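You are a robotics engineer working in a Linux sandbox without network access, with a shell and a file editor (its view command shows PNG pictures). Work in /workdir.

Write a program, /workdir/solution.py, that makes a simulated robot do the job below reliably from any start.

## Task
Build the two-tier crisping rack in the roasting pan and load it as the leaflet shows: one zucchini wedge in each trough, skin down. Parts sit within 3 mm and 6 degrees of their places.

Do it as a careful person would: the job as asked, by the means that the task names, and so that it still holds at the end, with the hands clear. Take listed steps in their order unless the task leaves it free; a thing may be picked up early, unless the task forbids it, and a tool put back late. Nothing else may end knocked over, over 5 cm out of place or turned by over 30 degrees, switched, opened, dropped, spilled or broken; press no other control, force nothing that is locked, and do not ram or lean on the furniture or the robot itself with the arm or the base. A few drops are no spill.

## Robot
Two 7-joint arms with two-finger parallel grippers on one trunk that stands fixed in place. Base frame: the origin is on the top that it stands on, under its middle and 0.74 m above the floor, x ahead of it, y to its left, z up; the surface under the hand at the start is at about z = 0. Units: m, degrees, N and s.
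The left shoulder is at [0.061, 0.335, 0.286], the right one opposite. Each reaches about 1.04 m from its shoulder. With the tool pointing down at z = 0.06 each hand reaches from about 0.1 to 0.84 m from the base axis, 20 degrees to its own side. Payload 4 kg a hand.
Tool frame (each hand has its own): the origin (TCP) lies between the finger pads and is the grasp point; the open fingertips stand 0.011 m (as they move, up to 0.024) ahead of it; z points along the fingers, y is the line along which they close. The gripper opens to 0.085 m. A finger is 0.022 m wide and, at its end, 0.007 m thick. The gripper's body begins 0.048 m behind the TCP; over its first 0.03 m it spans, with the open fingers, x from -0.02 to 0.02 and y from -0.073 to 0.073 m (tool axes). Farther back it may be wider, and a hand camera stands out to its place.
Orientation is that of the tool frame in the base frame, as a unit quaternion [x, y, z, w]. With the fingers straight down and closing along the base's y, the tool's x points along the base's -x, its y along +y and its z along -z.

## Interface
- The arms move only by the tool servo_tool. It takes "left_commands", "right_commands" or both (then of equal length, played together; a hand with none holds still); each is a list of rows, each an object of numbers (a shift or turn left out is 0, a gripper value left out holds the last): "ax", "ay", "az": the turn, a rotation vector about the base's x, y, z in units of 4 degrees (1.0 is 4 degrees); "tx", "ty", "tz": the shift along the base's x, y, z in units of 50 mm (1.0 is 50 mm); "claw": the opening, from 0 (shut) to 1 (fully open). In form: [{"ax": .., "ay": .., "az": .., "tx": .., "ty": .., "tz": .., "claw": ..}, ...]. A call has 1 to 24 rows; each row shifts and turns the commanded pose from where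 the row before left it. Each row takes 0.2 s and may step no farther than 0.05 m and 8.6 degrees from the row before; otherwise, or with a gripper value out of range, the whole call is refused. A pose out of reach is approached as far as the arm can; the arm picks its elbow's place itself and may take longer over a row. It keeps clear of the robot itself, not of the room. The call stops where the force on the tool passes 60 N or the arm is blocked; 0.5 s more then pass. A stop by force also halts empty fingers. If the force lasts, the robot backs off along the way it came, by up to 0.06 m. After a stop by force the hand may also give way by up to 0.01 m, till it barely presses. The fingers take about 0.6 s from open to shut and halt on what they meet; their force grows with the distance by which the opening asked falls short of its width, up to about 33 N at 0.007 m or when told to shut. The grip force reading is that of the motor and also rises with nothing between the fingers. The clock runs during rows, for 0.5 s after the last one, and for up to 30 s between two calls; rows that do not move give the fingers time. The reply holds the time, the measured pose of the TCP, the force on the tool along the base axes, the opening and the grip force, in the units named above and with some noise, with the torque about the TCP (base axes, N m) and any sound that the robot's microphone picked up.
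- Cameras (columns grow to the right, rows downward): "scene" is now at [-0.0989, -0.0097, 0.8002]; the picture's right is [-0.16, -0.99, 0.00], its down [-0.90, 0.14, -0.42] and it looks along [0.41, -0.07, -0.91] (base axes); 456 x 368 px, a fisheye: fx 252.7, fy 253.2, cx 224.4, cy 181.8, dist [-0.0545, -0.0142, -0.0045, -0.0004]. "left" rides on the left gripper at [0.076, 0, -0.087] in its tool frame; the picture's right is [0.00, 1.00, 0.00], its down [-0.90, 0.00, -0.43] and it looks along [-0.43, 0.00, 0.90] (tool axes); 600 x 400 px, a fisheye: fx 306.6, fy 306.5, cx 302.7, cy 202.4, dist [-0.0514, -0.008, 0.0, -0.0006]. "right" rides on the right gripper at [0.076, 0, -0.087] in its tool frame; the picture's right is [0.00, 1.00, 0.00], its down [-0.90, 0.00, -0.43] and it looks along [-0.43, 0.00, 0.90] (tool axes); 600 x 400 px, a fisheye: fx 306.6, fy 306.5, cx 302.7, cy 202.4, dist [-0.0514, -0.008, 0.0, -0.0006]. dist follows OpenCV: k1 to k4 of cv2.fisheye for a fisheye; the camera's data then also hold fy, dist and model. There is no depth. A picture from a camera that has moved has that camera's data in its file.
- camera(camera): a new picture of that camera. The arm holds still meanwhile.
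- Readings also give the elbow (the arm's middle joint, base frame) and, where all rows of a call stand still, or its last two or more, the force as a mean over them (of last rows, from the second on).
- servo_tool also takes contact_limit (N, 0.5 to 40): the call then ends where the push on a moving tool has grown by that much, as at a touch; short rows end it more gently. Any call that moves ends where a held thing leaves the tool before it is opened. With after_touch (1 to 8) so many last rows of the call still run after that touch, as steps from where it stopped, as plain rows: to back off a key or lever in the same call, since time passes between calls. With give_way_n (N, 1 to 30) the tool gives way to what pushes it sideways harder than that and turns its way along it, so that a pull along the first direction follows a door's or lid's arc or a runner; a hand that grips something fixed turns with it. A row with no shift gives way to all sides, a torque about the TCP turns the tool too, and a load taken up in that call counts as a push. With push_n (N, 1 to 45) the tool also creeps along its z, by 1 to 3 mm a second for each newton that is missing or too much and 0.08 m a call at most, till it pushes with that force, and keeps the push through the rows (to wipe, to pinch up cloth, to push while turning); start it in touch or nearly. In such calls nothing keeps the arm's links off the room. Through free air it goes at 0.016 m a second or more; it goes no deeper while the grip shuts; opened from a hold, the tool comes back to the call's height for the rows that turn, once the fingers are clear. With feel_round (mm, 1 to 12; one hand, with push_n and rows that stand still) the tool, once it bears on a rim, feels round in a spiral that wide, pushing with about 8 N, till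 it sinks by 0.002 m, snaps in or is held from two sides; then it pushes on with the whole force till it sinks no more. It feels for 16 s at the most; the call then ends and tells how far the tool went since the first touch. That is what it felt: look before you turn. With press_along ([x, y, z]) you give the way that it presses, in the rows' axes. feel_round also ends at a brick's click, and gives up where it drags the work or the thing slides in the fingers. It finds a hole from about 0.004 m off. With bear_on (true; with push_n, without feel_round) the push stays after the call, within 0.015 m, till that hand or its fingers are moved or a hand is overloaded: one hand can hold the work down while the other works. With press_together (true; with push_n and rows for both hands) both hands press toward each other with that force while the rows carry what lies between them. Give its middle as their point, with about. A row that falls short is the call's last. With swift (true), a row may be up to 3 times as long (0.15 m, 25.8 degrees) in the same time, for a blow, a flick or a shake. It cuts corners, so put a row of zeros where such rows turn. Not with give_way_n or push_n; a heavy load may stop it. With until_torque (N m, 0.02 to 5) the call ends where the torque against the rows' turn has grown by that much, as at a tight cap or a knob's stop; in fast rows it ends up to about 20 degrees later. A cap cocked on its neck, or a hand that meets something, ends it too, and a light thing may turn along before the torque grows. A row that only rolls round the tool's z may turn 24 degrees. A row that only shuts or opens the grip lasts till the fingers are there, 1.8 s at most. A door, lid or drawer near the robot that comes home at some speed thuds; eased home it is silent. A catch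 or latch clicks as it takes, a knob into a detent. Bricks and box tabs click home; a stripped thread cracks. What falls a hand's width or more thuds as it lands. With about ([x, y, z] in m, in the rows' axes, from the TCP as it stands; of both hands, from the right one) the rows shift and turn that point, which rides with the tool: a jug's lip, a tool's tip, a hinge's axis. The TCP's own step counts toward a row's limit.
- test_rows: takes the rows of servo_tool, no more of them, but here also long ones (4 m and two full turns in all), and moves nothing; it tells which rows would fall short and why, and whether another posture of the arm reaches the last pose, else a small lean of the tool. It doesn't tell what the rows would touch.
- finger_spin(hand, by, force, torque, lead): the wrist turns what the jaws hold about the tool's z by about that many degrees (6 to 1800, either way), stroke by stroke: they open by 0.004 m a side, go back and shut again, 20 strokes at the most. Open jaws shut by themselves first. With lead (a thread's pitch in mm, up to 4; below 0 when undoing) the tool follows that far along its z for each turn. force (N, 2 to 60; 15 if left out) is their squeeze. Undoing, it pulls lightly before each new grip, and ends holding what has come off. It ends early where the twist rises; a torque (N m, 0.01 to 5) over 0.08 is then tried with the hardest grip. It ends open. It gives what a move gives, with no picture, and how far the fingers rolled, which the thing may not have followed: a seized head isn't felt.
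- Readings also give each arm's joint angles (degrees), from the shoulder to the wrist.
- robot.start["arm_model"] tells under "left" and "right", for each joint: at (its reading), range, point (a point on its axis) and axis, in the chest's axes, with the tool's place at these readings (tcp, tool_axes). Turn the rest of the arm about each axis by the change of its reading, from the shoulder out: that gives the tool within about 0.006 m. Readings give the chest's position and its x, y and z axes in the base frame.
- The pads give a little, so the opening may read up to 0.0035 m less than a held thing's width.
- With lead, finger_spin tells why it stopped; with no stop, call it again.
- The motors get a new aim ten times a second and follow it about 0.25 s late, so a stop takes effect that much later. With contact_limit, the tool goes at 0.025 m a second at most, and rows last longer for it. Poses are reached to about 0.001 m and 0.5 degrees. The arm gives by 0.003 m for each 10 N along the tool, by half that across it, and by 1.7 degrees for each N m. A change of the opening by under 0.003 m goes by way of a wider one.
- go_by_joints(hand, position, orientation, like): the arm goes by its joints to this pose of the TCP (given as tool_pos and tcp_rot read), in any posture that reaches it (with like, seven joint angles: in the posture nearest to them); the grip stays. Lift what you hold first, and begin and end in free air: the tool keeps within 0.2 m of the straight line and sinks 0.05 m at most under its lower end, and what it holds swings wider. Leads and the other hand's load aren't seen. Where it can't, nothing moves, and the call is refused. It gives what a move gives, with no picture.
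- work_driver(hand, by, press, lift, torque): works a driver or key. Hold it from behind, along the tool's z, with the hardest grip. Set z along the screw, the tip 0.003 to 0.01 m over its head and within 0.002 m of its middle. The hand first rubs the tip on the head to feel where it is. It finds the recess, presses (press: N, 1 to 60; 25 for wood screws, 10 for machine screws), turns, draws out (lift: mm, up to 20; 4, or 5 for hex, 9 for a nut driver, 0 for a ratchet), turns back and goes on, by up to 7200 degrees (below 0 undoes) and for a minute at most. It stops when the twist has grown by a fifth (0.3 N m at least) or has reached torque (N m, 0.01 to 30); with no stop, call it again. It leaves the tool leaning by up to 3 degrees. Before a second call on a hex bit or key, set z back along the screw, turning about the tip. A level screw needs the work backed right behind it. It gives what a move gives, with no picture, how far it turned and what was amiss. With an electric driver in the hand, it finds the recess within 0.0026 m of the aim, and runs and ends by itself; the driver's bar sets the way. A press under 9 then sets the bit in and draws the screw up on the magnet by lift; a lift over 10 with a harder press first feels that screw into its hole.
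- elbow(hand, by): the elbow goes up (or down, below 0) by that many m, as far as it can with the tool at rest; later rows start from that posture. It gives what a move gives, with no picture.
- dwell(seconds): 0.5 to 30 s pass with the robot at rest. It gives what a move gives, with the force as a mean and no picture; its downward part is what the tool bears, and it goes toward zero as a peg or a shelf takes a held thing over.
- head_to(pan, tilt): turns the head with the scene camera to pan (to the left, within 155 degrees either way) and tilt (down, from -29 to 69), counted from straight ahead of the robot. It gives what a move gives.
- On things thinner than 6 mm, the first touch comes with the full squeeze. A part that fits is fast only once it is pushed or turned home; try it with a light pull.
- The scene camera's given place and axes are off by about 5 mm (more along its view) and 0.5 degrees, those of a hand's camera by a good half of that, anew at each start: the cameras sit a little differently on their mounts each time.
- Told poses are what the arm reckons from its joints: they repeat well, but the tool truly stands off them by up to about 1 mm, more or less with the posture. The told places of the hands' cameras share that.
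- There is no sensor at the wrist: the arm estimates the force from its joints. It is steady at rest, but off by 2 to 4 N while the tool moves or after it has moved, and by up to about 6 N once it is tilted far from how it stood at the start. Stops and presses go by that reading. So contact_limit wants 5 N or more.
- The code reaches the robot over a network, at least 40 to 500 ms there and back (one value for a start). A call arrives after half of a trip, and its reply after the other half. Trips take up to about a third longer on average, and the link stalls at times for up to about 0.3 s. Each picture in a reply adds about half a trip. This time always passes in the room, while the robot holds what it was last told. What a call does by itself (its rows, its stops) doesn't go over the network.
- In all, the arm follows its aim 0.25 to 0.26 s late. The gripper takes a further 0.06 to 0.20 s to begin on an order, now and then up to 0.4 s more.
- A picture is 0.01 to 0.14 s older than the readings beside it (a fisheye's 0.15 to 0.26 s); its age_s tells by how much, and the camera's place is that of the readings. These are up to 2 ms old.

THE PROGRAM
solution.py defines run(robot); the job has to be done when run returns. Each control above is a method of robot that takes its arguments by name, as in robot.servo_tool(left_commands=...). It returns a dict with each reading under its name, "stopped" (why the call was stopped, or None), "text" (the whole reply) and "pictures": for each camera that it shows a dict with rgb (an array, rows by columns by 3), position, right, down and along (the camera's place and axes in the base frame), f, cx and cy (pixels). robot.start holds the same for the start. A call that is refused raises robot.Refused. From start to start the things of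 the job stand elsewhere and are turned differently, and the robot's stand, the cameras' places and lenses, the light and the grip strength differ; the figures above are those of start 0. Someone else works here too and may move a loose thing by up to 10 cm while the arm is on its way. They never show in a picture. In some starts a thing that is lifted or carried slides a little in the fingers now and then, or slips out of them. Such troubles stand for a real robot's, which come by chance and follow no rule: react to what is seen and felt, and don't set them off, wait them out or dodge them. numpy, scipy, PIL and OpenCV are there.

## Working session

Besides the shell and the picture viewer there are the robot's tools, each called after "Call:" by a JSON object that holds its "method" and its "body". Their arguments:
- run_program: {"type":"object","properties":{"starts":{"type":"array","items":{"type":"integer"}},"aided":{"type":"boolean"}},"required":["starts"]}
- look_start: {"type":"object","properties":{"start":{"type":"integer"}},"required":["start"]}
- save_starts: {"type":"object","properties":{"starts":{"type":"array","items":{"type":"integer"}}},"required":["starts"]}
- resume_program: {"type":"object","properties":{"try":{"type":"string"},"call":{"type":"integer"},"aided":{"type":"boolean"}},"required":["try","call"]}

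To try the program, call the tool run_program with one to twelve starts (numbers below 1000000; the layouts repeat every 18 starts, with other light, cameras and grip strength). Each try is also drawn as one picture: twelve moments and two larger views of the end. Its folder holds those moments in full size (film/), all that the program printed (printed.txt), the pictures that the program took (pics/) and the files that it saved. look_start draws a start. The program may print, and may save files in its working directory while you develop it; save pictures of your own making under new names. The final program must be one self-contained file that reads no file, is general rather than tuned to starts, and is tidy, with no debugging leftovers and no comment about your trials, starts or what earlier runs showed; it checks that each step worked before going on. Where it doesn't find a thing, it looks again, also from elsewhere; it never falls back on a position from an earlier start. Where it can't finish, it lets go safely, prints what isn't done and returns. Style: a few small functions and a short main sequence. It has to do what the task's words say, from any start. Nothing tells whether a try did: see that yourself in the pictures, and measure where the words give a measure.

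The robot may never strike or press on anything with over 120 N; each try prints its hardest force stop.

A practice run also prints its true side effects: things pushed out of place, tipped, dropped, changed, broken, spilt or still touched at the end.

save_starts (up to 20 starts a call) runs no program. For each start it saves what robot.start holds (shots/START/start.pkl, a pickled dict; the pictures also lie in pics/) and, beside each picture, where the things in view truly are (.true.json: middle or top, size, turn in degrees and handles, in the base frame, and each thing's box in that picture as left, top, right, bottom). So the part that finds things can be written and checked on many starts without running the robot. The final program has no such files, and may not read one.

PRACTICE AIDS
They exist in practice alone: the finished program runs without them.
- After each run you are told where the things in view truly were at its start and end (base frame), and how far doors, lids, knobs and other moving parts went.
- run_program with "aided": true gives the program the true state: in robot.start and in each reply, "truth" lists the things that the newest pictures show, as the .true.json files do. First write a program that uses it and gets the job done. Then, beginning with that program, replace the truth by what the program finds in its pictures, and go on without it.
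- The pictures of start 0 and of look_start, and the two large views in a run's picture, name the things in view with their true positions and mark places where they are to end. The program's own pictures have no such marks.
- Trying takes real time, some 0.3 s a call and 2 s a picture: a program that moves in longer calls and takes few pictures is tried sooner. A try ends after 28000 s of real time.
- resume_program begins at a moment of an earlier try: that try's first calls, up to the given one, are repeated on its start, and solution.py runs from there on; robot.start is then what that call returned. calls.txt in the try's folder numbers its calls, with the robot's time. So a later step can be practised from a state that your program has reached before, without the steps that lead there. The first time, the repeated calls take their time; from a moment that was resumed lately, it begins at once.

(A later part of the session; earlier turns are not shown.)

```bash
cd /workdir && cat src/c_models.py src/d_find.py src/e_scene.py
```

```text
# ---------------------------------------------------------------- the things, each in its own frame

Model = namedtuple("Model", "edges channel sign contrast blur name freedom balls", defaults=[0.001, None, None, None])

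PAN_FLOOR, PLATTER_FLOOR, PLATTER_RIM = 0.004, 0.0055, 0.015
TRAY_HEIGHT = 0.016
HANDLE_TOP = 0.048
SOCKETS = [(x, y) for x in (-0.048, 0.048) for y in (-0.12, 0.12)]
TROUGHS = (-0.036, 0.036, -0.087, 0.087)
TROUGH_FLOOR, TROUGH_DEPTH = 0.0075, 0.0055
POST_BODY, POST_LENGTH, POST_RADIUS = 0.046, 0.074, 0.0095
WEDGE_LENGTH, WEDGE_RADIUS, WEDGE_HALF_ANGLE = 0.0995, 0.029, 32.2
LEAFLET_TOP = np.array([0.125, 0, 0.265])


def pad_edges(eye):
    """The outline of the open finger pads, in the tool's axes and counted from the hand camera."""
    edges = []
    for s in SIGNS:
        edges += [line((-0.0109, s * 0.0427, -0.018), (-0.0109, s * 0.0427, 0.007), -s * Y, 16),
                  line((-0.007, s * 0.0427, 0.0112), (0.007, s * 0.0427, 0.0112), -s * Y, 10),
                  line((0.0087, s * 0.0437, 0.0112), (0.0087, s * 0.0482, 0.0112), Z, 6),
                  line((0.0109, s * 0.0492, 0.003), (0.0109, s * 0.0492, 0.007), s * Y, 4)]
    return np.vstack(edges) - np.r_[HAND_CAMERA, np.zeros(6)]


def pan_edges(eye):
    """The rim's outline where it hides the wall; the origin is under the pan's middle, y runs along it."""
    edges = []
    for s in SIGNS:
        edges += [line((s * 0.0762, -0.13, 0.023), (s * 0.0762, 0.13, 0.023), s * X, 30),
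                  line((-0.036, s * 0.1576, 0.023), (0.036, s * 0.1576, 0.023), s * Y, 14)]
        edges += [line((k * 0.046, s * 0.1433, 0.023), (k * 0.064, s * 0.1433, 0.023), s * Y, 4) for k in SIGNS]
    edges = np.vstack(edges)
    slant = ((eye - edges[:, :3]) * edges[:, 6:]).sum(1) / eye[2]
    return edges[(slant > -1) & (slant < 0.15)]


def tray_edges(eye):
    """The bright tops of sockets and rails; the origin is under the tray's middle, y runs along it."""
    edges = [ring((x, y, TRAY_HEIGHT), radius, 16) for x, y in SOCKETS for radius in (-0.008, 0.011)]
    for s, (x, outward) in product(SIGNS, ((0.057, -X), (0.063, X))):
        edges.append(line((s * x, -0.105, TRAY_HEIGHT), (s * x, 0.105, TRAY_HEIGHT), s * outward, 16))
    return np.vstack(edges)


def handle_edges(eye):
    """The outline of a tray's red handle, in the tray's frame."""
    edges = []
    for s in SIGNS:
        z = HANDLE_TOP if s * eye[1] < 0.006 else 0.014
        edges.append(line((-0.02, s * 0.006, z), (0.02, s * 0.006, z), s * Y, 12))
        x, z = (0.026, 0.0445) if s * eye[0] < 0.04 else (0.031, 0.014)
        edges.append(line((s * x, -0.005, z), (s * x, 0.005, z), s * X, 6))
    return np.vstack(edges)


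def post_edges(eye):
    """What shows of a post's outline and shoulders; the origin is its middle, z runs along it."""
    facing, bearing = np.sign(eye[2]) or 1, np.degrees(np.arctan2(eye[1], eye[0]))
    shoulder, tip = facing * Z * POST_BODY / 2, facing * Z * POST_LENGTH / 2
    edges = [ring(shoulder, POST_RADIUS, 24), ring(tip, 0.0035, 8), ring(-shoulder, POST_RADIUS, 6, bearing - 70, bearing + 70)]
    for s, (radius, start, end, count) in product(SIGNS, ((POST_RADIUS, -0.02, 0.02, 12), (0.0055, 0.025, 0.033, 3),
                                                           (0.0055, -0.033, -0.025, 3))):
        if np.hypot(*eye[:2]) > 0.2 * abs(eye[2]):
            side = rot(Z, bearing + s * np.degrees(np.arccos(radius / np.hypot(*eye[:2])))) @ X
            edges.append(line(radius * side + start * Z, radius * side + end * Z, side, count))
    edges = np.vstack(edges)
    rays = edges[:, None, :3] + unit(eye - edges[:, :3])[:, None] * np.arange(0.001, 0.07, 0.002)[:, None]
    radius = np.select([abs(rays[..., 2]) < POST_BODY / 2, abs(rays[..., 2]) < POST_LENGTH / 2], [POST_RADIUS, 0.0055])
    return edges[(np.hypot(rays[..., 0], rays[..., 1]) > radius - 0.0003).all(1)]


def shine_edges(eye):
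    """The grey stripe that a lying post mirrors upward."""
    return np.vstack([line((0, s * 0.007, -0.023), (0, s * 0.007, 0.023), s * Y, 14) for s in SIGNS] +
                     [line((0, s * 0.004, k * 0.025), (0, s * 0.003, k * 0.036), s * Y, 4) for s in SIGNS for k in SIGNS] +
                     [line((0, -0.003, k * 0.037), (0, 0.003, k * 0.037), k * Z, 3) for k in SIGNS])


def wedge_edges(eye, half_angle=WEDGE_HALF_ANGLE):
    """A wedge's outline; the origin is under its middle when the skin is down, x runs along it."""
    a = np.radians(np.linspace(-half_angle, half_angle, 5))
    corners = np.r_[WEDGE_RADIUS * np.c_[0 * a, np.sin(a), 1 - np.cos(a)], [WEDGE_RADIUS * Z]]
    following, half = np.roll(corners, -1, axis=0), X * WEDGE_LENGTH / 2
    normals = unit(np.cross(following - corners, X))
    facing = ((eye - corners) * normals).sum(1) > 0
    edges = []
    for k, (corner, after) in enumerate(zip(corners, following)):
        if facing[k] != facing[k - 1]:
            edges.append(line(corner - half, corner + half, unit(normals[k] + normals[k - 1]), 24))
        for s in SIGNS:
            if facing[k] != (s * eye[0] > half[0]):
                edges.append(line(corner + s * half, after + s * half, unit(normals[k] + s * X), 2 if k < 4 else 6))
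    return np.vstack(edges)


def platter_edges(eye):
    """The outline of the platter that the wedges are served on; its ribs run along y."""
    return np.vstack([line((s * 0.128, -0.1, 0.014), (s * 0.128, 0.1, 0.014), s * X, 30) for s in SIGNS] +
                     [line((-0.112, s * 0.116, 0.014), (0.112, s * 0.116, 0.014), s * Y, 30) for s in SIGNS])


def leaflet_edges(eye):
    """The foot of the standing leaflet; the origin is its middle, and the leaflet leans toward x."""
    return np.vstack([line(-0.205 * Y, 0.205 * Y, -unit(LEAFLET_TOP), 40)] +
                     [line(s * 0.21 * Y, s * 0.21 * Y + LEAFLET_TOP / 3, s * Y, 10) for s in SIGNS])


def frame_balls(x, y, top, radius):
    """Balls round a rectangle's edge, inside these half sizes."""
    corners = np.array([(1, 1), (-1, 1), (-1, -1), (1, -1), (1, 1)]) * (x - radius, y - radius)
    return np.vstack([chain((*a, top - radius), (*b, top - radius), radius, int(np.hypot(*(b - a)) / radius / 1.4))
                      for a, b in zip(corners, corners[1:])])


PADS = Model(pad_edges, "grey", 1, 3)
HANDLE = Model(handle_edges, "red", -1, 3, 0.0015)
CAP = Model(lambda eye: ring(Z * POST_BODY / 2, POST_RADIUS, 24), "tint", 1, 2, 0.0015)
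SHINE = Model(shine_edges, "tint", 1, 2, 0.0015)
PAN = Model(pan_edges, "cold", 1, 2, 0.003, "roasting pan", (0.004, 0.004, 0, 0, 0, 2),
            np.vstack([frame_balls(0.0755, 0.144, 0.024, 0.004)] +
                      [chain((-0.036, s * 0.152, 0.018), (0.036, s * 0.152, 0.018), 0.006, 9) for s in SIGNS]))
TRAY = Model(tray_edges, "grey", -1, 3, 0.001, "tray", (0.003, 0.003, 0.002, 0.5, 0.5, 2),
             np.r_[frame_balls(0.064, 0.131, TRAY_HEIGHT, 0.004), chain((-0.023, 0, 0.042), (0.023, 0, 0.042), 0.006, 7)])
POST = Model(post_edges, "colour", 0, 3, 0.001, "post", (0.003, 0.003, 0.002, 2, 2, 0.01),
             np.r_[chain(-0.016 * Z, 0.016 * Z, POST_RADIUS, 5), chain(-0.0315 * Z, 0.0315 * Z, 0.0055, 2)])
HELD_POST = POST._replace(edges=lambda eye: np.r_[post_edges(eye), ring(np.sign(eye[2]) * Z * POST_LENGTH / 2, 0.0035, 16)],
                          contrast=6)
WEDGE = Model(wedge_edges, "green", -1, 5, 0.0025, "wedge", (0.005, 0.004, 0.005, 6, 8, 5),
              np.vstack([chain((-0.04, 0, 0.01), (0.04, 0, 0.01), 0.01, 9)] +
                        [chain((-0.047, y, z), (0.047, y, z), 0.003, 16) for y, z in ((-0.012, 0.005), (0.012, 0.005), (0, 0.025))]))
HELD_WEDGE = WEDGE._replace(edges=partial(wedge_edges, half_angle=31.3))  # between the fingers it looks narrower
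PLATTER = Model(platter_edges, "tint", 1, 2, 0.003, "platter", (0.004, 0.004, 0, 0, 0, 2),
                np.vstack([frame_balls(0.128, 0.116, PLATTER_RIM, 0.003)] +
                          [chain((x, -0.11, 0.011), (x, 0.11, 0.011), 0.002, 56) for x in (-0.09, -0.03, 0.03, 0.09)]))
LEAFLET = Model(leaflet_edges, "tint", 1, 2, 0.003, "leaflet", (0.005, 0.02, 0, 0, 0, 2),
                np.vstack([chain((0.012, y, 0), LEAFLET_TOP + (0.012, y, -0.006), 0.012, 18) for y in np.linspace(-0.2, 0.2, 22)]))
CLOTH = Model(None, "red", -1, 3, name="cloth", balls=np.zeros((0, 4)))


# ---------------------------------------------------------------- finding things

MAT_COLOUR = np.array([115, 145, 165])


def calibrate(pictures, mount):
    """A hand camera's true mount, from its own finger pads, and its colour gain, from the mat."""
    views = [View(picture, mount) for picture in pictures]
    colours, blue = (np.concatenate([getattr(v, k)[(v.clear > 0) & (v.grey > 50)] for v in views]) for k in ("colour", "blue"))
    gain = MAT_COLOUR / np.median(colours[blue > np.percentile(blue, 92) - 5], axis=0)
    view = View({**pictures[0], "rgb": np.max([picture["rgb"] for picture in pictures], axis=0)}, mount, gain)
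    grey, view.grey = view.grey, np.minimum(view.grey, 90)
    pads, _ = fit([view], PADS, pose(p=HAND_CAMERA), [0.004] * 3 + [0.3] * 3, (20, 14, 10, 6, 4))
    view.grey = grey
    pads, share = fit([view], PADS, pads, [0.004] * 3 + [0.2] * 3, (3, 2, 2))
    return pose(p=HAND_CAMERA) @ inv(pads) @ mount, gain, share


def plane(area, z, cell):
    """A grid of points at one height over an area (lowest and highest x, y)."""
    xs, ys = (np.arange(low, high, cell) for low, high in np.transpose(area))
    return np.stack(np.broadcast_arrays(xs[:, None], ys[None], float(z)), -1)


def direction(x, y, sign):
    """An edge's direction as a complex number; without a sign, opposite directions count alike."""
    return (x + 1j * y) ** (1 if sign else 2)


def edge_map(views, model, points, cell):
    """The edge directions that the views agree on at these points."""
    total, count = np.zeros(points.shape[:2], np.complex64), np.full(points.shape[:2], 0.5, np.float32)
    for view in views:
        uv, ray = view.project(points), view.camera[:3, 3] - points
        weight = np.clip(4 * ray[..., 2] / np.linalg.norm(ray, axis=2) - 2.2, 0, 1) * (sample(view.clear, uv) > 0.99)
        image = cv2.GaussianBlur(sample(getattr(view, model.channel), uv), (0, 0), model.blur / cell)
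        slope = direction(*np.gradient(np.atleast_3d(image), axis=(0, 1)), model.sign).sum(2)
        total, count = total + weight * slope / (abs(slope) + direction(model.contrast, 0, model.sign).real), count + weight
    return (model.sign or 1) * total / count


def search(views, model, area, poses, count):
    """The best few matches for the model's outline from above, anywhere in the area, in one of these poses."""
    cell, maps, scores = 1.5 * model.blur, {}, []
    for T in poses:
        edges = model.edges(apply(inv(T), (0, 0, 10)))
        places, outward = apply(T, edges[:, :3]), unit(edges[:, 6:] @ T[:2, :3].T)
        z = round(np.median(places[:, 2]), 3)
        points = plane(area, z, cell)
        if z not in maps:
            maps[z] = edge_map(views, model, points, cell)
        cells = np.int32(np.round(places[:, :2] / cell))
        middle = abs(cells).max()
        kernel = np.zeros((2 * middle + 1,) * 2, complex)
        np.add.at(kernel, tuple((cells + middle).T), direction(*outward.T, model.sign) / len(cells))
        scores.append(sum(cv2.filter2D(np.float32(part(maps[z])), -1, part(kernel).copy(), borderType=cv2.BORDER_CONSTANT)
                          for part in (np.real, np.imag)))
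    best, which = np.max(scores, axis=0), np.argmax(scores, axis=0)
    found = []
    for _ in range(count):
        i, j = np.unravel_index(best.argmax(), best.shape)
        found.append((shift(*points[i, j, :2]) @ poses[which[i, j]], float(best[i, j])))
        cv2.circle(best, (int(j), int(i)), int(0.018 / cell), -1, -1)
    return found


class Thing:
    """A thing on the mat; with a base (another thing or an arm) it moves along with that."""

    def __init__(self, model, T, share=0.0):
        self.model, self.local, self.share, self.base = model, T, share, None
        self.in_cloth = 0.0  # for a wedge, how much of its end along x is surrounded by cloth

    @property
    def pose(self):
        return self.base.pose @ self.local if self.base else self.local

    def put(self, T, base):
        self.base, self.local = base, inv(base.pose) @ T if base else T

    @contextmanager
    def supposed(self, T):
        """Lets a loose thing be in another pose for a while."""
        actual, self.local = self.local, T
        yield
        self.local = actual

    def balls(self):
        return moved(self.pose, self.model.balls)

    def overlaps(self, others):
        return any(clearance(self.balls(), other.balls()) < -0.005 for other in others)


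def refine(views, model, T, freedom, last):
    """Fits to all views, then closely to each of the last one or two; where that agrees poorly, also from poses round T."""
    def attempt(start):
        rough, _ = fit(views, model, start, freedom)
        poses, shares = zip(*(fit([view], model, rough, np.minimum(freedom, [0.0005] * 3 + [0.1] * 3), (2, 2))
                              for view in views[-last:]))
        return between(poses[0], poses[-1], 0.5), max(shares)

    best = attempt(T)
    if best[1] < 0.7:
        loose = np.diag(np.r_[freedom[:3], np.radians(freedom[3:])])[np.array(freedom) > [0.001] * 3 + [1] * 3]
        other = max((attempt(T @ nudge(k * axis)) for axis in loose for k in (-2, 2, -4.5, 4.5)), key=lambda found: found[1])
        if other[1] > best[1] + 0.15:
            return other
    return best


def find_slide(views, T):
    """The pose of a held post, which may have slid down through the fingers."""
    fits = [fit(views, HELD_POST, shift(z=-drop) @ T, (0.0004, 0.0004, 0.001, 0.3, 0.3, 0.01), (3, 2))
            for drop in np.arange(0, 0.021, 0.002)]
    best = max(fits, key=lambda found: found[1])
    return best if best[1] > fits[0][1] + 0.12 else fits[0]


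def chance(views, T):
    """The share of a post's edges that agree just beside this pose, as they do on any busy ground."""
    return np.mean([fit(views, POST, shift(x, y) @ T, [1e-5] * 6, (2,))[1] for x, y in product((-0.005, 0.005), repeat=2)])


def nearest(views, T, count=7):
    return sorted(views, key=lambda view: apart(view.camera, T))[:count]


def merit(views, part):
    """How well the outline, the colour and the surroundings speak for a found part."""
    near = nearest(views, part.pose)
    green = coverage(near[:5], part.balls()[:9, :3], "green", WEDGE_GREEN).mean()
    if part.model is POST:
        mat = coverage(near[:5], ring(part.pose[:3, 3] * [1, 1, 0], 0.03, 16)[:, :3], "blue", MAT_BLUE).mean()
        return part.share - chance(near, part.pose) + 0.1 * mat - 0.2 * green
    if part.model is WEDGE:
        return part.share * (green > 0.4) - 0.15 * (tilt_of(part.pose) > 35)
    return part.share


def in_cloth(views, T):
    """How much cloth shows round the end along x of a wedge in this pose."""
    points = [(x, s * 0.022, 0.005) for x in (0.025, 0.035, 0.045) for s in SIGNS] + [(0.056, y, 0.005) for y in (-0.01, 0, 0.01)]
    return coverage(nearest(views, T, 5), apply(T, points), "red", CLOTH_RED).mean()


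def find(views, model, area, poses, count, marker=None):
    """Likely things of one model; a marker is a part of it that is easier to search for."""
    found = []
    for T, _ in search(views, marker or model, area, poses, count):
        near = nearest(views, T)
        if marker is HANDLE:
            T, _ = fit(near, HANDLE, T, (0.003, 0.003, 0.004, 0.05, 0.05, 3), (5, 3, 2))
        for reaches in ((9, 6, 4), (5, 3, 2, 2)):
            T, share = fit(near, model, T, model.freedom, reaches)
        found.append(Thing(model, T, share))
    return found


def resting(heights, step, span=180, tipped=np.eye(4)):
    return [upright(Z * z, yaw) @ tipped for z in heights for yaw in range(-span // 2, span // 2, step)]


def find_parts(views, model, area):
    """Likely trays, posts or wedges, in every way that they can lie."""
    if model is TRAY:
        return [tray for z in (0.008, 0.035, 0.066) for tray in find(views, TRAY, area, resting([z], 5), 6, HANDLE)]
    if model is POST:
        return (find(views, POST, area, [shift(z=0.037)], 14, CAP) + find(views, POST, area, [shift(z=0.049)], 10, CAP) +
                find(views, POST, area, resting((0.0095, 0.022, 0.042), 8, tipped=pose(rot(Y, 90))), 20, SHINE))
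    views = [view.without_cloth() for view in views]
    on_side = pose(rot(X, 90 + WEDGE_HALF_ANGLE)) @ shift(z=-WEDGE_RADIUS)
    return (find(views, WEDGE, area, resting((0.002, 0.016, 0.076), 10), 22) +
            find(views, WEDGE, area, resting((0.002, 0.016, 0.076), 10, 360, shift(y=-0.0145) @ on_side), 16))


def patches(views, area, channel, least):
    """Grid points where most views from above show this much of a colour, each with its distance from the patch's edge."""
    points = plane(area, 0.005, 0.004)
    votes = np.zeros(points.shape[:2])
    for view in views:
        uv = view.project(points)
        usable = (sample(view.clear, uv) > 0.99) & (unit(view.camera[:3, 3] - points)[..., 2] > 0.75)
        votes += usable * np.where(sample(getattr(view, channel), uv) > least, 1, -2)
    mask = np.pad(cv2.morphologyEx(np.uint8(votes > 0), cv2.MORPH_OPEN, np.ones((6, 6), np.uint8)), 1)
    points[..., 2] = 0.004 * cv2.distanceTransform(mask, cv2.DIST_L2, 3)[1:-1, 1:-1]
    return points[::2, ::2][points[::2, ::2, 2] > 0]


def find_cloth(views, area):
    """Heaps of cloth and other reddish clutter, taken to rise from their edges."""
    x, y, inside = patches(views, area, "red", CLOTH_RED).T
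    balls = np.c_[x, y, np.minimum(1.1 * inside - 0.008, 0.105), np.full(len(x), 0.005)]
    return Thing(CLOTH._replace(balls=balls), np.eye(4))


def find_mat(picture):
    """The y of the mat's right and left edge, from the head camera's picture of the strip round the robot."""
    view = View(picture, camera_pose(picture))
    points = plane([(-0.06, -1.2), (0.06, 1.2)], 0, 0.004)
    uv = view.project(points)
    blue = sample(cv2.GaussianBlur(view.blue, (0, 0), 1), uv)
    seen = (sample(view.clear, uv) > 0.99) & (sample(view.colour, uv)[..., 2] > 40)
    mat = cv2.morphologyEx(np.uint8(seen & (blue > np.percentile(blue[seen], 80) - 7)), cv2.MORPH_OPEN, np.ones((7, 7)))
    ys = points[0, mat.any(0), 1]
    return ys.min(), ys.max()
```

```bash
cd /workdir && cat src/f_arm.py src/g_plan.py
```

```text
# ---------------------------------------------------------------- the arms

TRAVEL_HEIGHT = 0.23
ROW_KEYS = ("tx", "ty", "tz", "ax", "ay", "az")


class Trouble(Exception):
    """A step did not go as planned."""


def steps(start, end, length=0.03, angle=6):
    """Poses on the straight way from start to end."""
    count = 1 + int(max(np.linalg.norm((end - start)[:3, 3]) / length, angle_between(start, end) / angle))
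    return [between(start, end, (k + 1) / count) for k in range(count)]


class Arm:
    def __init__(self, robot, hand):
        self.robot, self.hand = robot, hand
        self.read(robot.start)
        self.taken = None  # the part in the fingers, a pose to put it back in and the tool's pose for that
        self.mount, self.gain = inv(self.pose) @ camera_pose(robot.start["pictures"][hand]), None

    def read(self, reply):
        self.pose = pose(Rotation.from_quat(reply[self.hand + "_tcp_rot"]).as_matrix(), reply[self.hand + "_tool_pos"])
        self.opening, self.stopped = min(reply[self.hand + "_grip_width"], FULL_OPENING), reply.get("stopped")

    def servo(self, rows, **options):
        try:
            self.read(self.robot.servo_tool(**{self.hand + "_commands": rows}, **options))
        except self.robot.Refused as refusal:
            raise Trouble(f"a move was refused: {refusal}")

    def follow(self, path, **options):
        """Moves through these poses till it is stopped; what comes off an empty hand is no reason to stop."""
        while path:
            now, path = path[:24], path[24:]
            self.servo([dict(zip(ROW_KEYS, np.r_[(b - a)[:3, 3] / 0.05, rotation_between(a, b) / 4].tolist()))
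                        for a, b in zip([self.pose] + now, now)], **options)
            if self.stopped and (self.taken or "left the tool" not in self.stopped):
                return
            if self.stopped:
                passed = np.argmin([np.linalg.norm((T - self.pose)[:3, 3]) for T in now])
                path = steps(self.pose, now[passed]) + now[passed + 1:] + path

    def check_at(self, T, tolerance):
        if self.stopped or np.linalg.norm((self.pose - T)[:3, 3]) > tolerance:
            raise Trouble(f"the {self.hand} hand did not get there: {self.stopped or 'it fell short'}")

    def slide(self, T, length=0.03):
        """Moves the tool along a straight line."""
        self.follow(steps(self.pose, T, length))
        self.check_at(T, 0.006)

    def home_in(self, T):
        """Takes up what a move to T has left over."""
        for _ in range(3):
            if not self.stopped and (apart(self.pose, T) > 0.0003 or angle_between(self.pose, T) > 0.2):
                self.follow([T])

    def sweep(self, T):
        """Moves the tool in an arc that keeps the arm's posture, without dipping."""
        a, b = solve_arm(self.hand, self.pose), solve_arm(self.hand, T)
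        shares = np.linspace(0, 1, 2 + int(max(abs(b - a).max() / 3, apart(self.pose, T) / 0.025)))[1:]
        path = [at_height(arm_at(self.hand, a + (b - a) * k)[0], between(self.pose, T, k)[2, 3]) for k in shares[:-1]] + [T]
        self.follow([step for p, q in zip([self.pose] + path, path) for step in steps(p, q, 0.04, 8)])
        self.check_at(T, 0.01)

    def go(self, T):
        """Moves by the joints to a pose in free air and takes the elbow-up posture there."""
        q, s = solve_arm(self.hand, T).tolist(), SIDE[self.hand]
        try:
            self.read(self.robot.go_by_joints(hand=self.hand, position=T[:3, 3].tolist(),
                                              orientation=Rotation.from_matrix(T[:3, :3]).as_quat().tolist(),
                                              like=[-s * q[0], q[1], 0, q[2], s * q[3], q[4], s * q[5]]))
        except self.robot.Refused:
            self.sweep(T)
        self.check_at(T, 0.01)

    def rise(self, z=TRAVEL_HEIGHT):
        """Lifts the tool to this height, at first straight up."""
        if self.pose[2, 3] < z - 0.01:
            clear = shift(z=min(0.05, z - self.pose[2, 3])) @ self.pose
            top = overhead(self.hand, self.pose, z)
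            self.follow(steps(self.pose, clear, 0.012) + steps(clear, top))
            self.check_at(top, 0.02)

    def lower(self, T, beyond):
        """Moves down to T and a little beyond, gently at the end, unless it touches; returns how far above T it ended."""
        near = between(T, self.pose, 0.007 / max(self.pose[2, 3] - T[2, 3], 0.007))
        for end, length in ((near, 0.005), (shift(z=-beyond) @ T, 0.0015)):
            self.follow(steps(self.pose, end, length), contact_limit=6)
            if self.stopped:
                break
        return self.pose[2, 3] - T[2, 3]

    def grip(self, opening):
        self.servo([{"claw": opening / FULL_OPENING}, {}])

    def snap(self):
        self.read(self.robot.dwell(seconds=0.5))
        return self.robot.camera(camera=self.hand)["pictures"][self.hand], self.pose, self.opening

    def view(self, picture, tool, opening):
        view = View(picture, tool @ self.mount, self.gain)
        view.hide(moved(tool, np.r_[finger_balls(opening), hand_balls(opening)]))
        view.clear[int(0.91 * len(view.clear)):] = 0
        return view

    def look(self):
        return self.view(*self.snap())

    def tour(self, poses):
        """Views from all these poses; the first tour also calibrates the camera."""
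        shots = []
        self.rise()
        self.grip(FULL_OPENING)
        for T in (T for T in poses if joint_margin(solve_arm(self.hand, T)) > 0):
            self.go(T)
            shots.append(self.snap())
        if self.gain is None:
            self.mount, self.gain, _ = calibrate([picture for picture, _, _ in shots], self.mount)
        return [self.view(*shot) for shot in shots]


# ---------------------------------------------------------------- choosing hand, part and grip

Grip = namedtuple("Grip", "width opening squeeze release hover")
Move = namedtuple("Move", "cost arm part turned grasp seat placed")
Shove = namedtuple("Shove", "cost arm part grip grasp way")
Draw = namedtuple("Draw", "cost arm part grasp helper pin")

GRIPS = {"tray": Grip(0.012, 0.022, 0, 0.018, 0.05),
         "post": Grip(0.019, 0.028, 0, 0.027, 0.07),
         "wedge": Grip(0.031, 0.036, 0.0262, 0.033, 0.055)}
NO_MOVE = Move(np.inf, *[None] * 6)
PIN_OPENING = 0.042
TOUCHES_CLOTH, STUCK_IN_CLOTH = 0.3, 0.48


def fixed_grip(opening):
    return Grip(opening, opening, opening, opening, 0.055)


def cheapest(options):
    return min(options, key=lambda option: option[0])


def symmetries(model):
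    """The turns that leave a part as it is."""
    if model is POST:
        return [pose(rot(X, flip) @ rot(Z, yaw)) for flip in (0, 180) for yaw in range(0, 360, 30)]
    return [pose(rot(Z, yaw)) for yaw in (0, 180)]


def tips_at(point, width, lean, deeper):
    """The tool pose whose fingertips reach this much deeper than the point."""
    return pointing_down(point, 0, lean) @ shift(z=deeper - fingertip(width))


def down_to(depth, lean):
    """How deep leaning fingertips go for their lower corners to reach this depth."""
    return (depth - 0.01 * abs(np.sin(np.radians(lean)))) / np.cos(np.radians(lean))


def grasps(model):
    """Tool poses in the part's frame, each with a cost for being less than ideal."""
    width = GRIPS[model.name].width
    if model is TRAY:
        return [(tips_at((0, 0, 0.036), width, lean, 0.012), (lean / 25) ** 2) for lean in (0, -10, 10, -20, 20)]
    if model is WEDGE:
        return [(tips_at((x, 0, 0), width, lean, down_to(0, lean)), (x / 0.04) ** 2 + (x / 0.035) ** 4 + (lean / 14) ** 2)
                for x in np.arange(-0.04, 0.041, 0.01) for lean in (0, -7, 7, -14, 14, -21, 21)]
    return ([(tips_at((0, 0, 0.003), width, lean, 0.015), (lean / 45) ** 2) for lean in (0, -15, 15, -30, 30)] +
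            [(tips_at((0, 0, 0), width, s * (90 - lean), down_to(0.0075, lean)), 1.5) for s in SIGNS for lean in (45, 32, 0)])


def wedge_touches(x, z, opening):
    """Tool poses that bring the fingertips to this point over a wedge's middle line."""
    return [upright((x, 0, z), yaw) @ tips_at((0, 0, 0), opening, lean, down_to(0, lean))
            for yaw in (0, 180) for lean in ((0, -10, 10, -20, 20, -30, 30) if x == 0 else (0,))]


def levelled(T):
    """The pose rolled about its x axis till its y axis is level."""
    across = unit(np.cross(Z, T[:3, 0]))
    return pose(np.c_[T[:3, 0], across, np.cross(T[:3, 0], across)], T[:3, 3])


def squared(cell, part):
    """A part's pose as it rests: not sunk into the ground, and a post upright or with its y axis level."""
    T = shift(z=max(0, -0.001 - cell.height(part.balls()))) @ part.pose
    if part.model is POST:
        return upright(T[:3, 3], 0) if tilt_of(T) < 30 else levelled(T @ pose(rot(Y, -90))) @ pose(rot(Y, 90))
    return T


def footprint(wedge):
    return upright(wedge.pose[:3, 3] * [1, 1, 0], yaw_of(wedge.pose))


def level_way(start, x, y, z, yaw):
    """The way in a part's own frame for a shift and turn that are counted as if it lay level."""
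    level = upright(start[:3, 3], yaw_of(start))
    return inv(start) @ level @ upright((x, y, z), yaw) @ inv(level) @ start


def effort(cell, arm, tool, opening, obstacles, slack=0.0):
    """A cost for bringing the tool down to this pose, infinite where it can't be done."""
    if tool[2, 2] > -0.45:
        return np.inf
    q = solve_arm(arm.hand, tool)
    margin = min(joint_margin(q), joint_margin(solve_arm(arm.hand, shift(z=0.06) @ tool))) + 700 * slack
    if margin < 0:
        return np.inf
    fingers, hand = moved(tool, finger_balls(opening)), moved(tool, hand_balls(opening))
    links = arm_at(arm.hand, q)[1]
    body = np.r_[hand, links]
    finger_gap = clearance(fingers, obstacles, 0.1) + slack
    body_gap = slack + min(clearance(body, obstacles, 0.1), clearance(hand, np.r_[arm_base(arm.hand), links[:7]]),
                           lowest(hand) - 0.02, (body[:, 1] - body[:, 3]).min() - cell.right_edge - 0.01)
    if finger_gap < -0.001 or body_gap < 0.001 or cell.height(fingers) + slack < -0.003:
        return np.inf
    return (3 * np.exp(-finger_gap / 0.002) + 3 * np.exp(-body_gap / 0.008) + 2 * np.exp(-margin / 5) +
            0.3 * (q[5] / 160) ** 2 + 0.3 * (tilt_of(tool) / 45) ** 2)


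def best_pick(cell, arm, part, grasp, obstacles, like):
    """The cost and the part's turned pose for the easiest way to take it with this grasp."""
    options = [(np.inf, None)]
    for T in (squared(cell, part) @ S for S in symmetries(part.model)):
        tool = T @ grasp
        change = 0 if like is None else angle_between(like, tool)
        if change < 35:
            failures = sum(apart(tool, failed) < 0.012 and angle_between(tool, failed) < 25 for failed in cell.failed_picks)
            cost = effort(cell, arm, tool, GRIPS[part.model.name].opening, obstacles, 0 if like is None else 0.001)
            options.append((cost + 2 * failures + change / 30, T))
    return cheapest(options)


def best_place(cell, arm, seats, grasp, obstacles, slack=0.0):
    """The cost, the seat and the part's turn for the easiest way to set it down with this grasp."""
    model = seats[0].model
    return cheapest((effort(cell, arm, seat.tool(S @ grasp), GRIPS[model.name].release, obstacles, slack) + 0.01 * k, seat, S)
                    for k, seat in enumerate(seats) for S in symmetries(model))


def plan(cell, arms, parts, seats, like=None):
    """The easiest move of one of these parts to one of these seats; with like, the tool is turned about like that."""
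    best = NO_MOVE
    for arm in arms:
        round_seats = cell.obstacles(arm, parts if len(parts) == 1 else [])
        round_parts = [cell.obstacles(arm, [part]) for part in parts]
        for grasp, penalty in sorted(grasps(seats[0].model), key=lambda option: option[1]):
            if penalty < best.cost:
                place_cost, seat, placed = best_place(cell, arm, seats, grasp, round_seats)
                for part, obstacles in zip(parts, round_parts):
                    if penalty + place_cost < best.cost:
                        pick_cost, turned = best_pick(cell, arm, part, grasp, obstacles, like)
                        if penalty + place_cost + pick_cost < best.cost:
                            best = Move(penalty + place_cost + pick_cost, arm, part, turned, grasp, seat, placed)
    return best


def plan_detour(cell, part, seats):
    """A move to a bare spot of the mat; with seats, to one from which the part can then be brought there."""
    for spot in cell.bare_spots(part):
        move = plan(cell, cell.arms, [part], [spot])
        if move.arm and (not seats or plan(cell, cell.arms, [Thing(part.model, spot.pose)], seats).cost < 6):
            return move
    return NO_MOVE


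def plan_shove(cell, part, grip, tools, way, soft=()):
    """The easiest way to slide a part where it lies; the tool poses and the way are in the part's frame."""
    start = squared(cell, part)
    return cheapest(Shove(sum(effort(cell, arm, T @ tool, grip.opening, obstacles) for T in (start, start @ way)) / 4,
                          arm, part, grip, tool, way)
                    for arm in cell.arms for obstacles in [cell.obstacles(arm, [part, *soft])] for tool in tools)


def plan_freeing(cell, part, seats):
    """The best small sideways shove of a hemmed-in wedge, with the cost of then taking it included."""
    start, options = squared(cell, part), [NO_MOVE]
    others = cell.others([part])
    least = min(clearance(moved(start, WEDGE.balls), others), 0.002) - 0.0005
    for y, yaw in product((-0.03, -0.019, -0.012, -0.006, 0.006, 0.012, 0.019, 0.03), (0, -12, 12)):
        way = level_way(start, 0, y, 0, yaw)
        if all(clearance(moved(T, WEDGE.balls), others) > least for T in steps(start, start @ way, 0.005)):
            shove = plan_shove(cell, part, fixed_grip(0.016), wedge_touches(0, 0.014, 0.016), way)
            with part.supposed(levelled(start @ way)):
                then = plan(cell, cell.arms, [part], seats[:1])
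            options.append(shove._replace(cost=1 + shove.cost + 20 * abs(y) + abs(yaw) / 25 + then.cost))
    return cheapest(options)


def pulls(cell, part, places, leans):
    """Tool poses for pinching a stuck wedge near its free end, in the frame of its footprint."""
    options = []
    for x, lean, S in product(places, leans, symmetries(WEDGE)):
        under = apply(part.pose, x * X)
        z = under[2] - min(0.005, cell.height(np.array([(*under, 0)])))
        options.append(tips_at((x, 0, z), 0.031, lean, down_to(0, lean)) @ S)
    return options


def plan_drawing(cell, part):
    """The easiest way for one hand to pull a stuck wedge out while the other, astride it, holds the cloth down."""
    start, options = footprint(part), [NO_MOVE]
    grips = pulls(cell, part, (-0.033, -0.028, -0.023), range(-20, -61, -8))
    pins = [tips_at((0.03, 0, 0.004), PIN_OPENING, lean, 0) @ S for lean in (0, 8, 16, 24) for S in symmetries(WEDGE)]
    for arm, helper in permutations(cell.arms):
        pulling, pinning = ([(effort(cell, one, start @ T, opening, cell.obstacles(one, [part, cell.cloth])), T,
                              body_balls(one.hand, start @ T, opening)) for T in tools]
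                            for one, tools, opening in ((arm, grips, GRIPS["wedge"].opening), (helper, pins, PIN_OPENING)))
        for (pull_cost, grasp, puller), (pin_cost, pin, pinner) in product(pulling, pinning):
            gap = clearance(pinner, puller, 0.03) if pull_cost + pin_cost < np.inf else 0
            if gap > 0.008:
                options.append(Draw(pull_cost + pin_cost + 0.01 / gap + (tilt_of(pin) / 20) ** 2, arm, part, grasp, helper, pin))
    return cheapest(options)


def plan_towing(cell, part):
    """The best short tow of a stuck wedge, cloth and all, to where both hands reach it."""
    start, options = squared(cell, part), [NO_MOVE]
    tools = [inv(start) @ footprint(part) @ tool for tool in pulls(cell, part, (-0.025, -0.018), (-10, 0, 10))]
    for x, y, yaw in product(np.arange(0.03, 0.12, 0.015), (-0.03, -0.015, 0, 0.015, 0.03), (-30, -15, 0, 15, 30)):
        way = level_way(start, -x, y, max(PLATTER_RIM + 0.007 - start[2, 3], 0), yaw)
        with part.supposed(footprint(part) @ upright((-x, y, PLATTER_RIM), yaw)):
            free = clearance(part.balls(), cell.others([part, cell.cloth, cell.platter])) > 0.005
            then = plan_drawing(cell, part) if free else NO_MOVE
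        if then.arm:
            tow = plan_shove(cell, part, GRIPS["wedge"], tools, way, [cell.cloth])
            options.append(tow._replace(cost=tow.cost + then.cost + 100 * np.hypot(x, y)))
    return cheapest(options)


def plan_clearing(cell, seats):
    """A move that takes the topmost stray part out of the pan, straight to its seat if it is the one needed."""
    strays = sorted(filter(cell.over_pan, cell.loose()), key=lambda part: -part.pose[2, 3])
    for part in strays:
        move = plan(cell, cell.arms, [part], seats) if strays == [part] and part.model is seats[0].model else NO_MOVE
        move = move if move.arm else plan_detour(cell, part, None)
        if move.arm:
            return move
    return NO_MOVE


def plan_taking(cell, parts, seats):
    """A move of one of these parts to a seat, else a shove or a detour that prepares one."""
    step = plan(cell, cell.arms, parts, seats)
    if seats[0].model is WEDGE and step.cost > 4.5:
        step = cheapest([step] + [plan_freeing(cell, part, seats) for part in parts])
    return step if step.cost < np.inf else cheapest([step] + [plan_detour(cell, part, seats) for part in parts])


def next_steps(cell, seats):
    """Steps toward filling these seats, in order of preference: strays in the pan go first, wedges in cloth last."""
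    parts = [part for part in cell.loose() if part.model is seats[0].model]
    yield plan_clearing(cell, seats)
    yield plan_taking(cell, [part for part in parts if part.in_cloth < TOUCHES_CLOTH], seats)
    for part in parts:
        if part.in_cloth >= TOUCHES_CLOTH:
            yield plan_drawing(cell, part)
            yield plan_towing(cell, part) if part.in_cloth > STUCK_IN_CLOTH else plan_taking(cell, [part], seats)


def plan_next(cell, seats):
    for step in next_steps(cell, seats):
        if step.cost < np.inf:
            return step
    raise Trouble(f"no {seats[0].model.name} can be taken")


def plan_correction(cell, seat):
    """A shove that brings a seated tray or wedge nearer to its place, where one can."""
    way = inv(seat.error())
    x, y, z = way[:3, 3]
    if seat.model is TRAY and abs(z) < 0.003:
        tools = [S @ grasps(TRAY)[0][0] for S in symmetries(TRAY)]
        return plan_shove(cell, seat.part, GRIPS["tray"], tools, upright((x, y, 0), yaw_of(way)))
    if seat.model is WEDGE and abs(x) > 0.0018:
        behind = wedge_touches(-np.sign(x) * (WEDGE_LENGTH / 2 + 0.015), 0.016, 0)
        return plan_shove(cell, seat.part, fixed_grip(0), behind, shift(x + np.sign(x) * 0.004))
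    if seat.model is WEDGE:
        return plan_shove(cell, seat.part, fixed_grip(0.023), [way @ tool for tool in wedge_touches(0, 0.009, 0.023)], np.eye(4))
    return NO_MOVE
```

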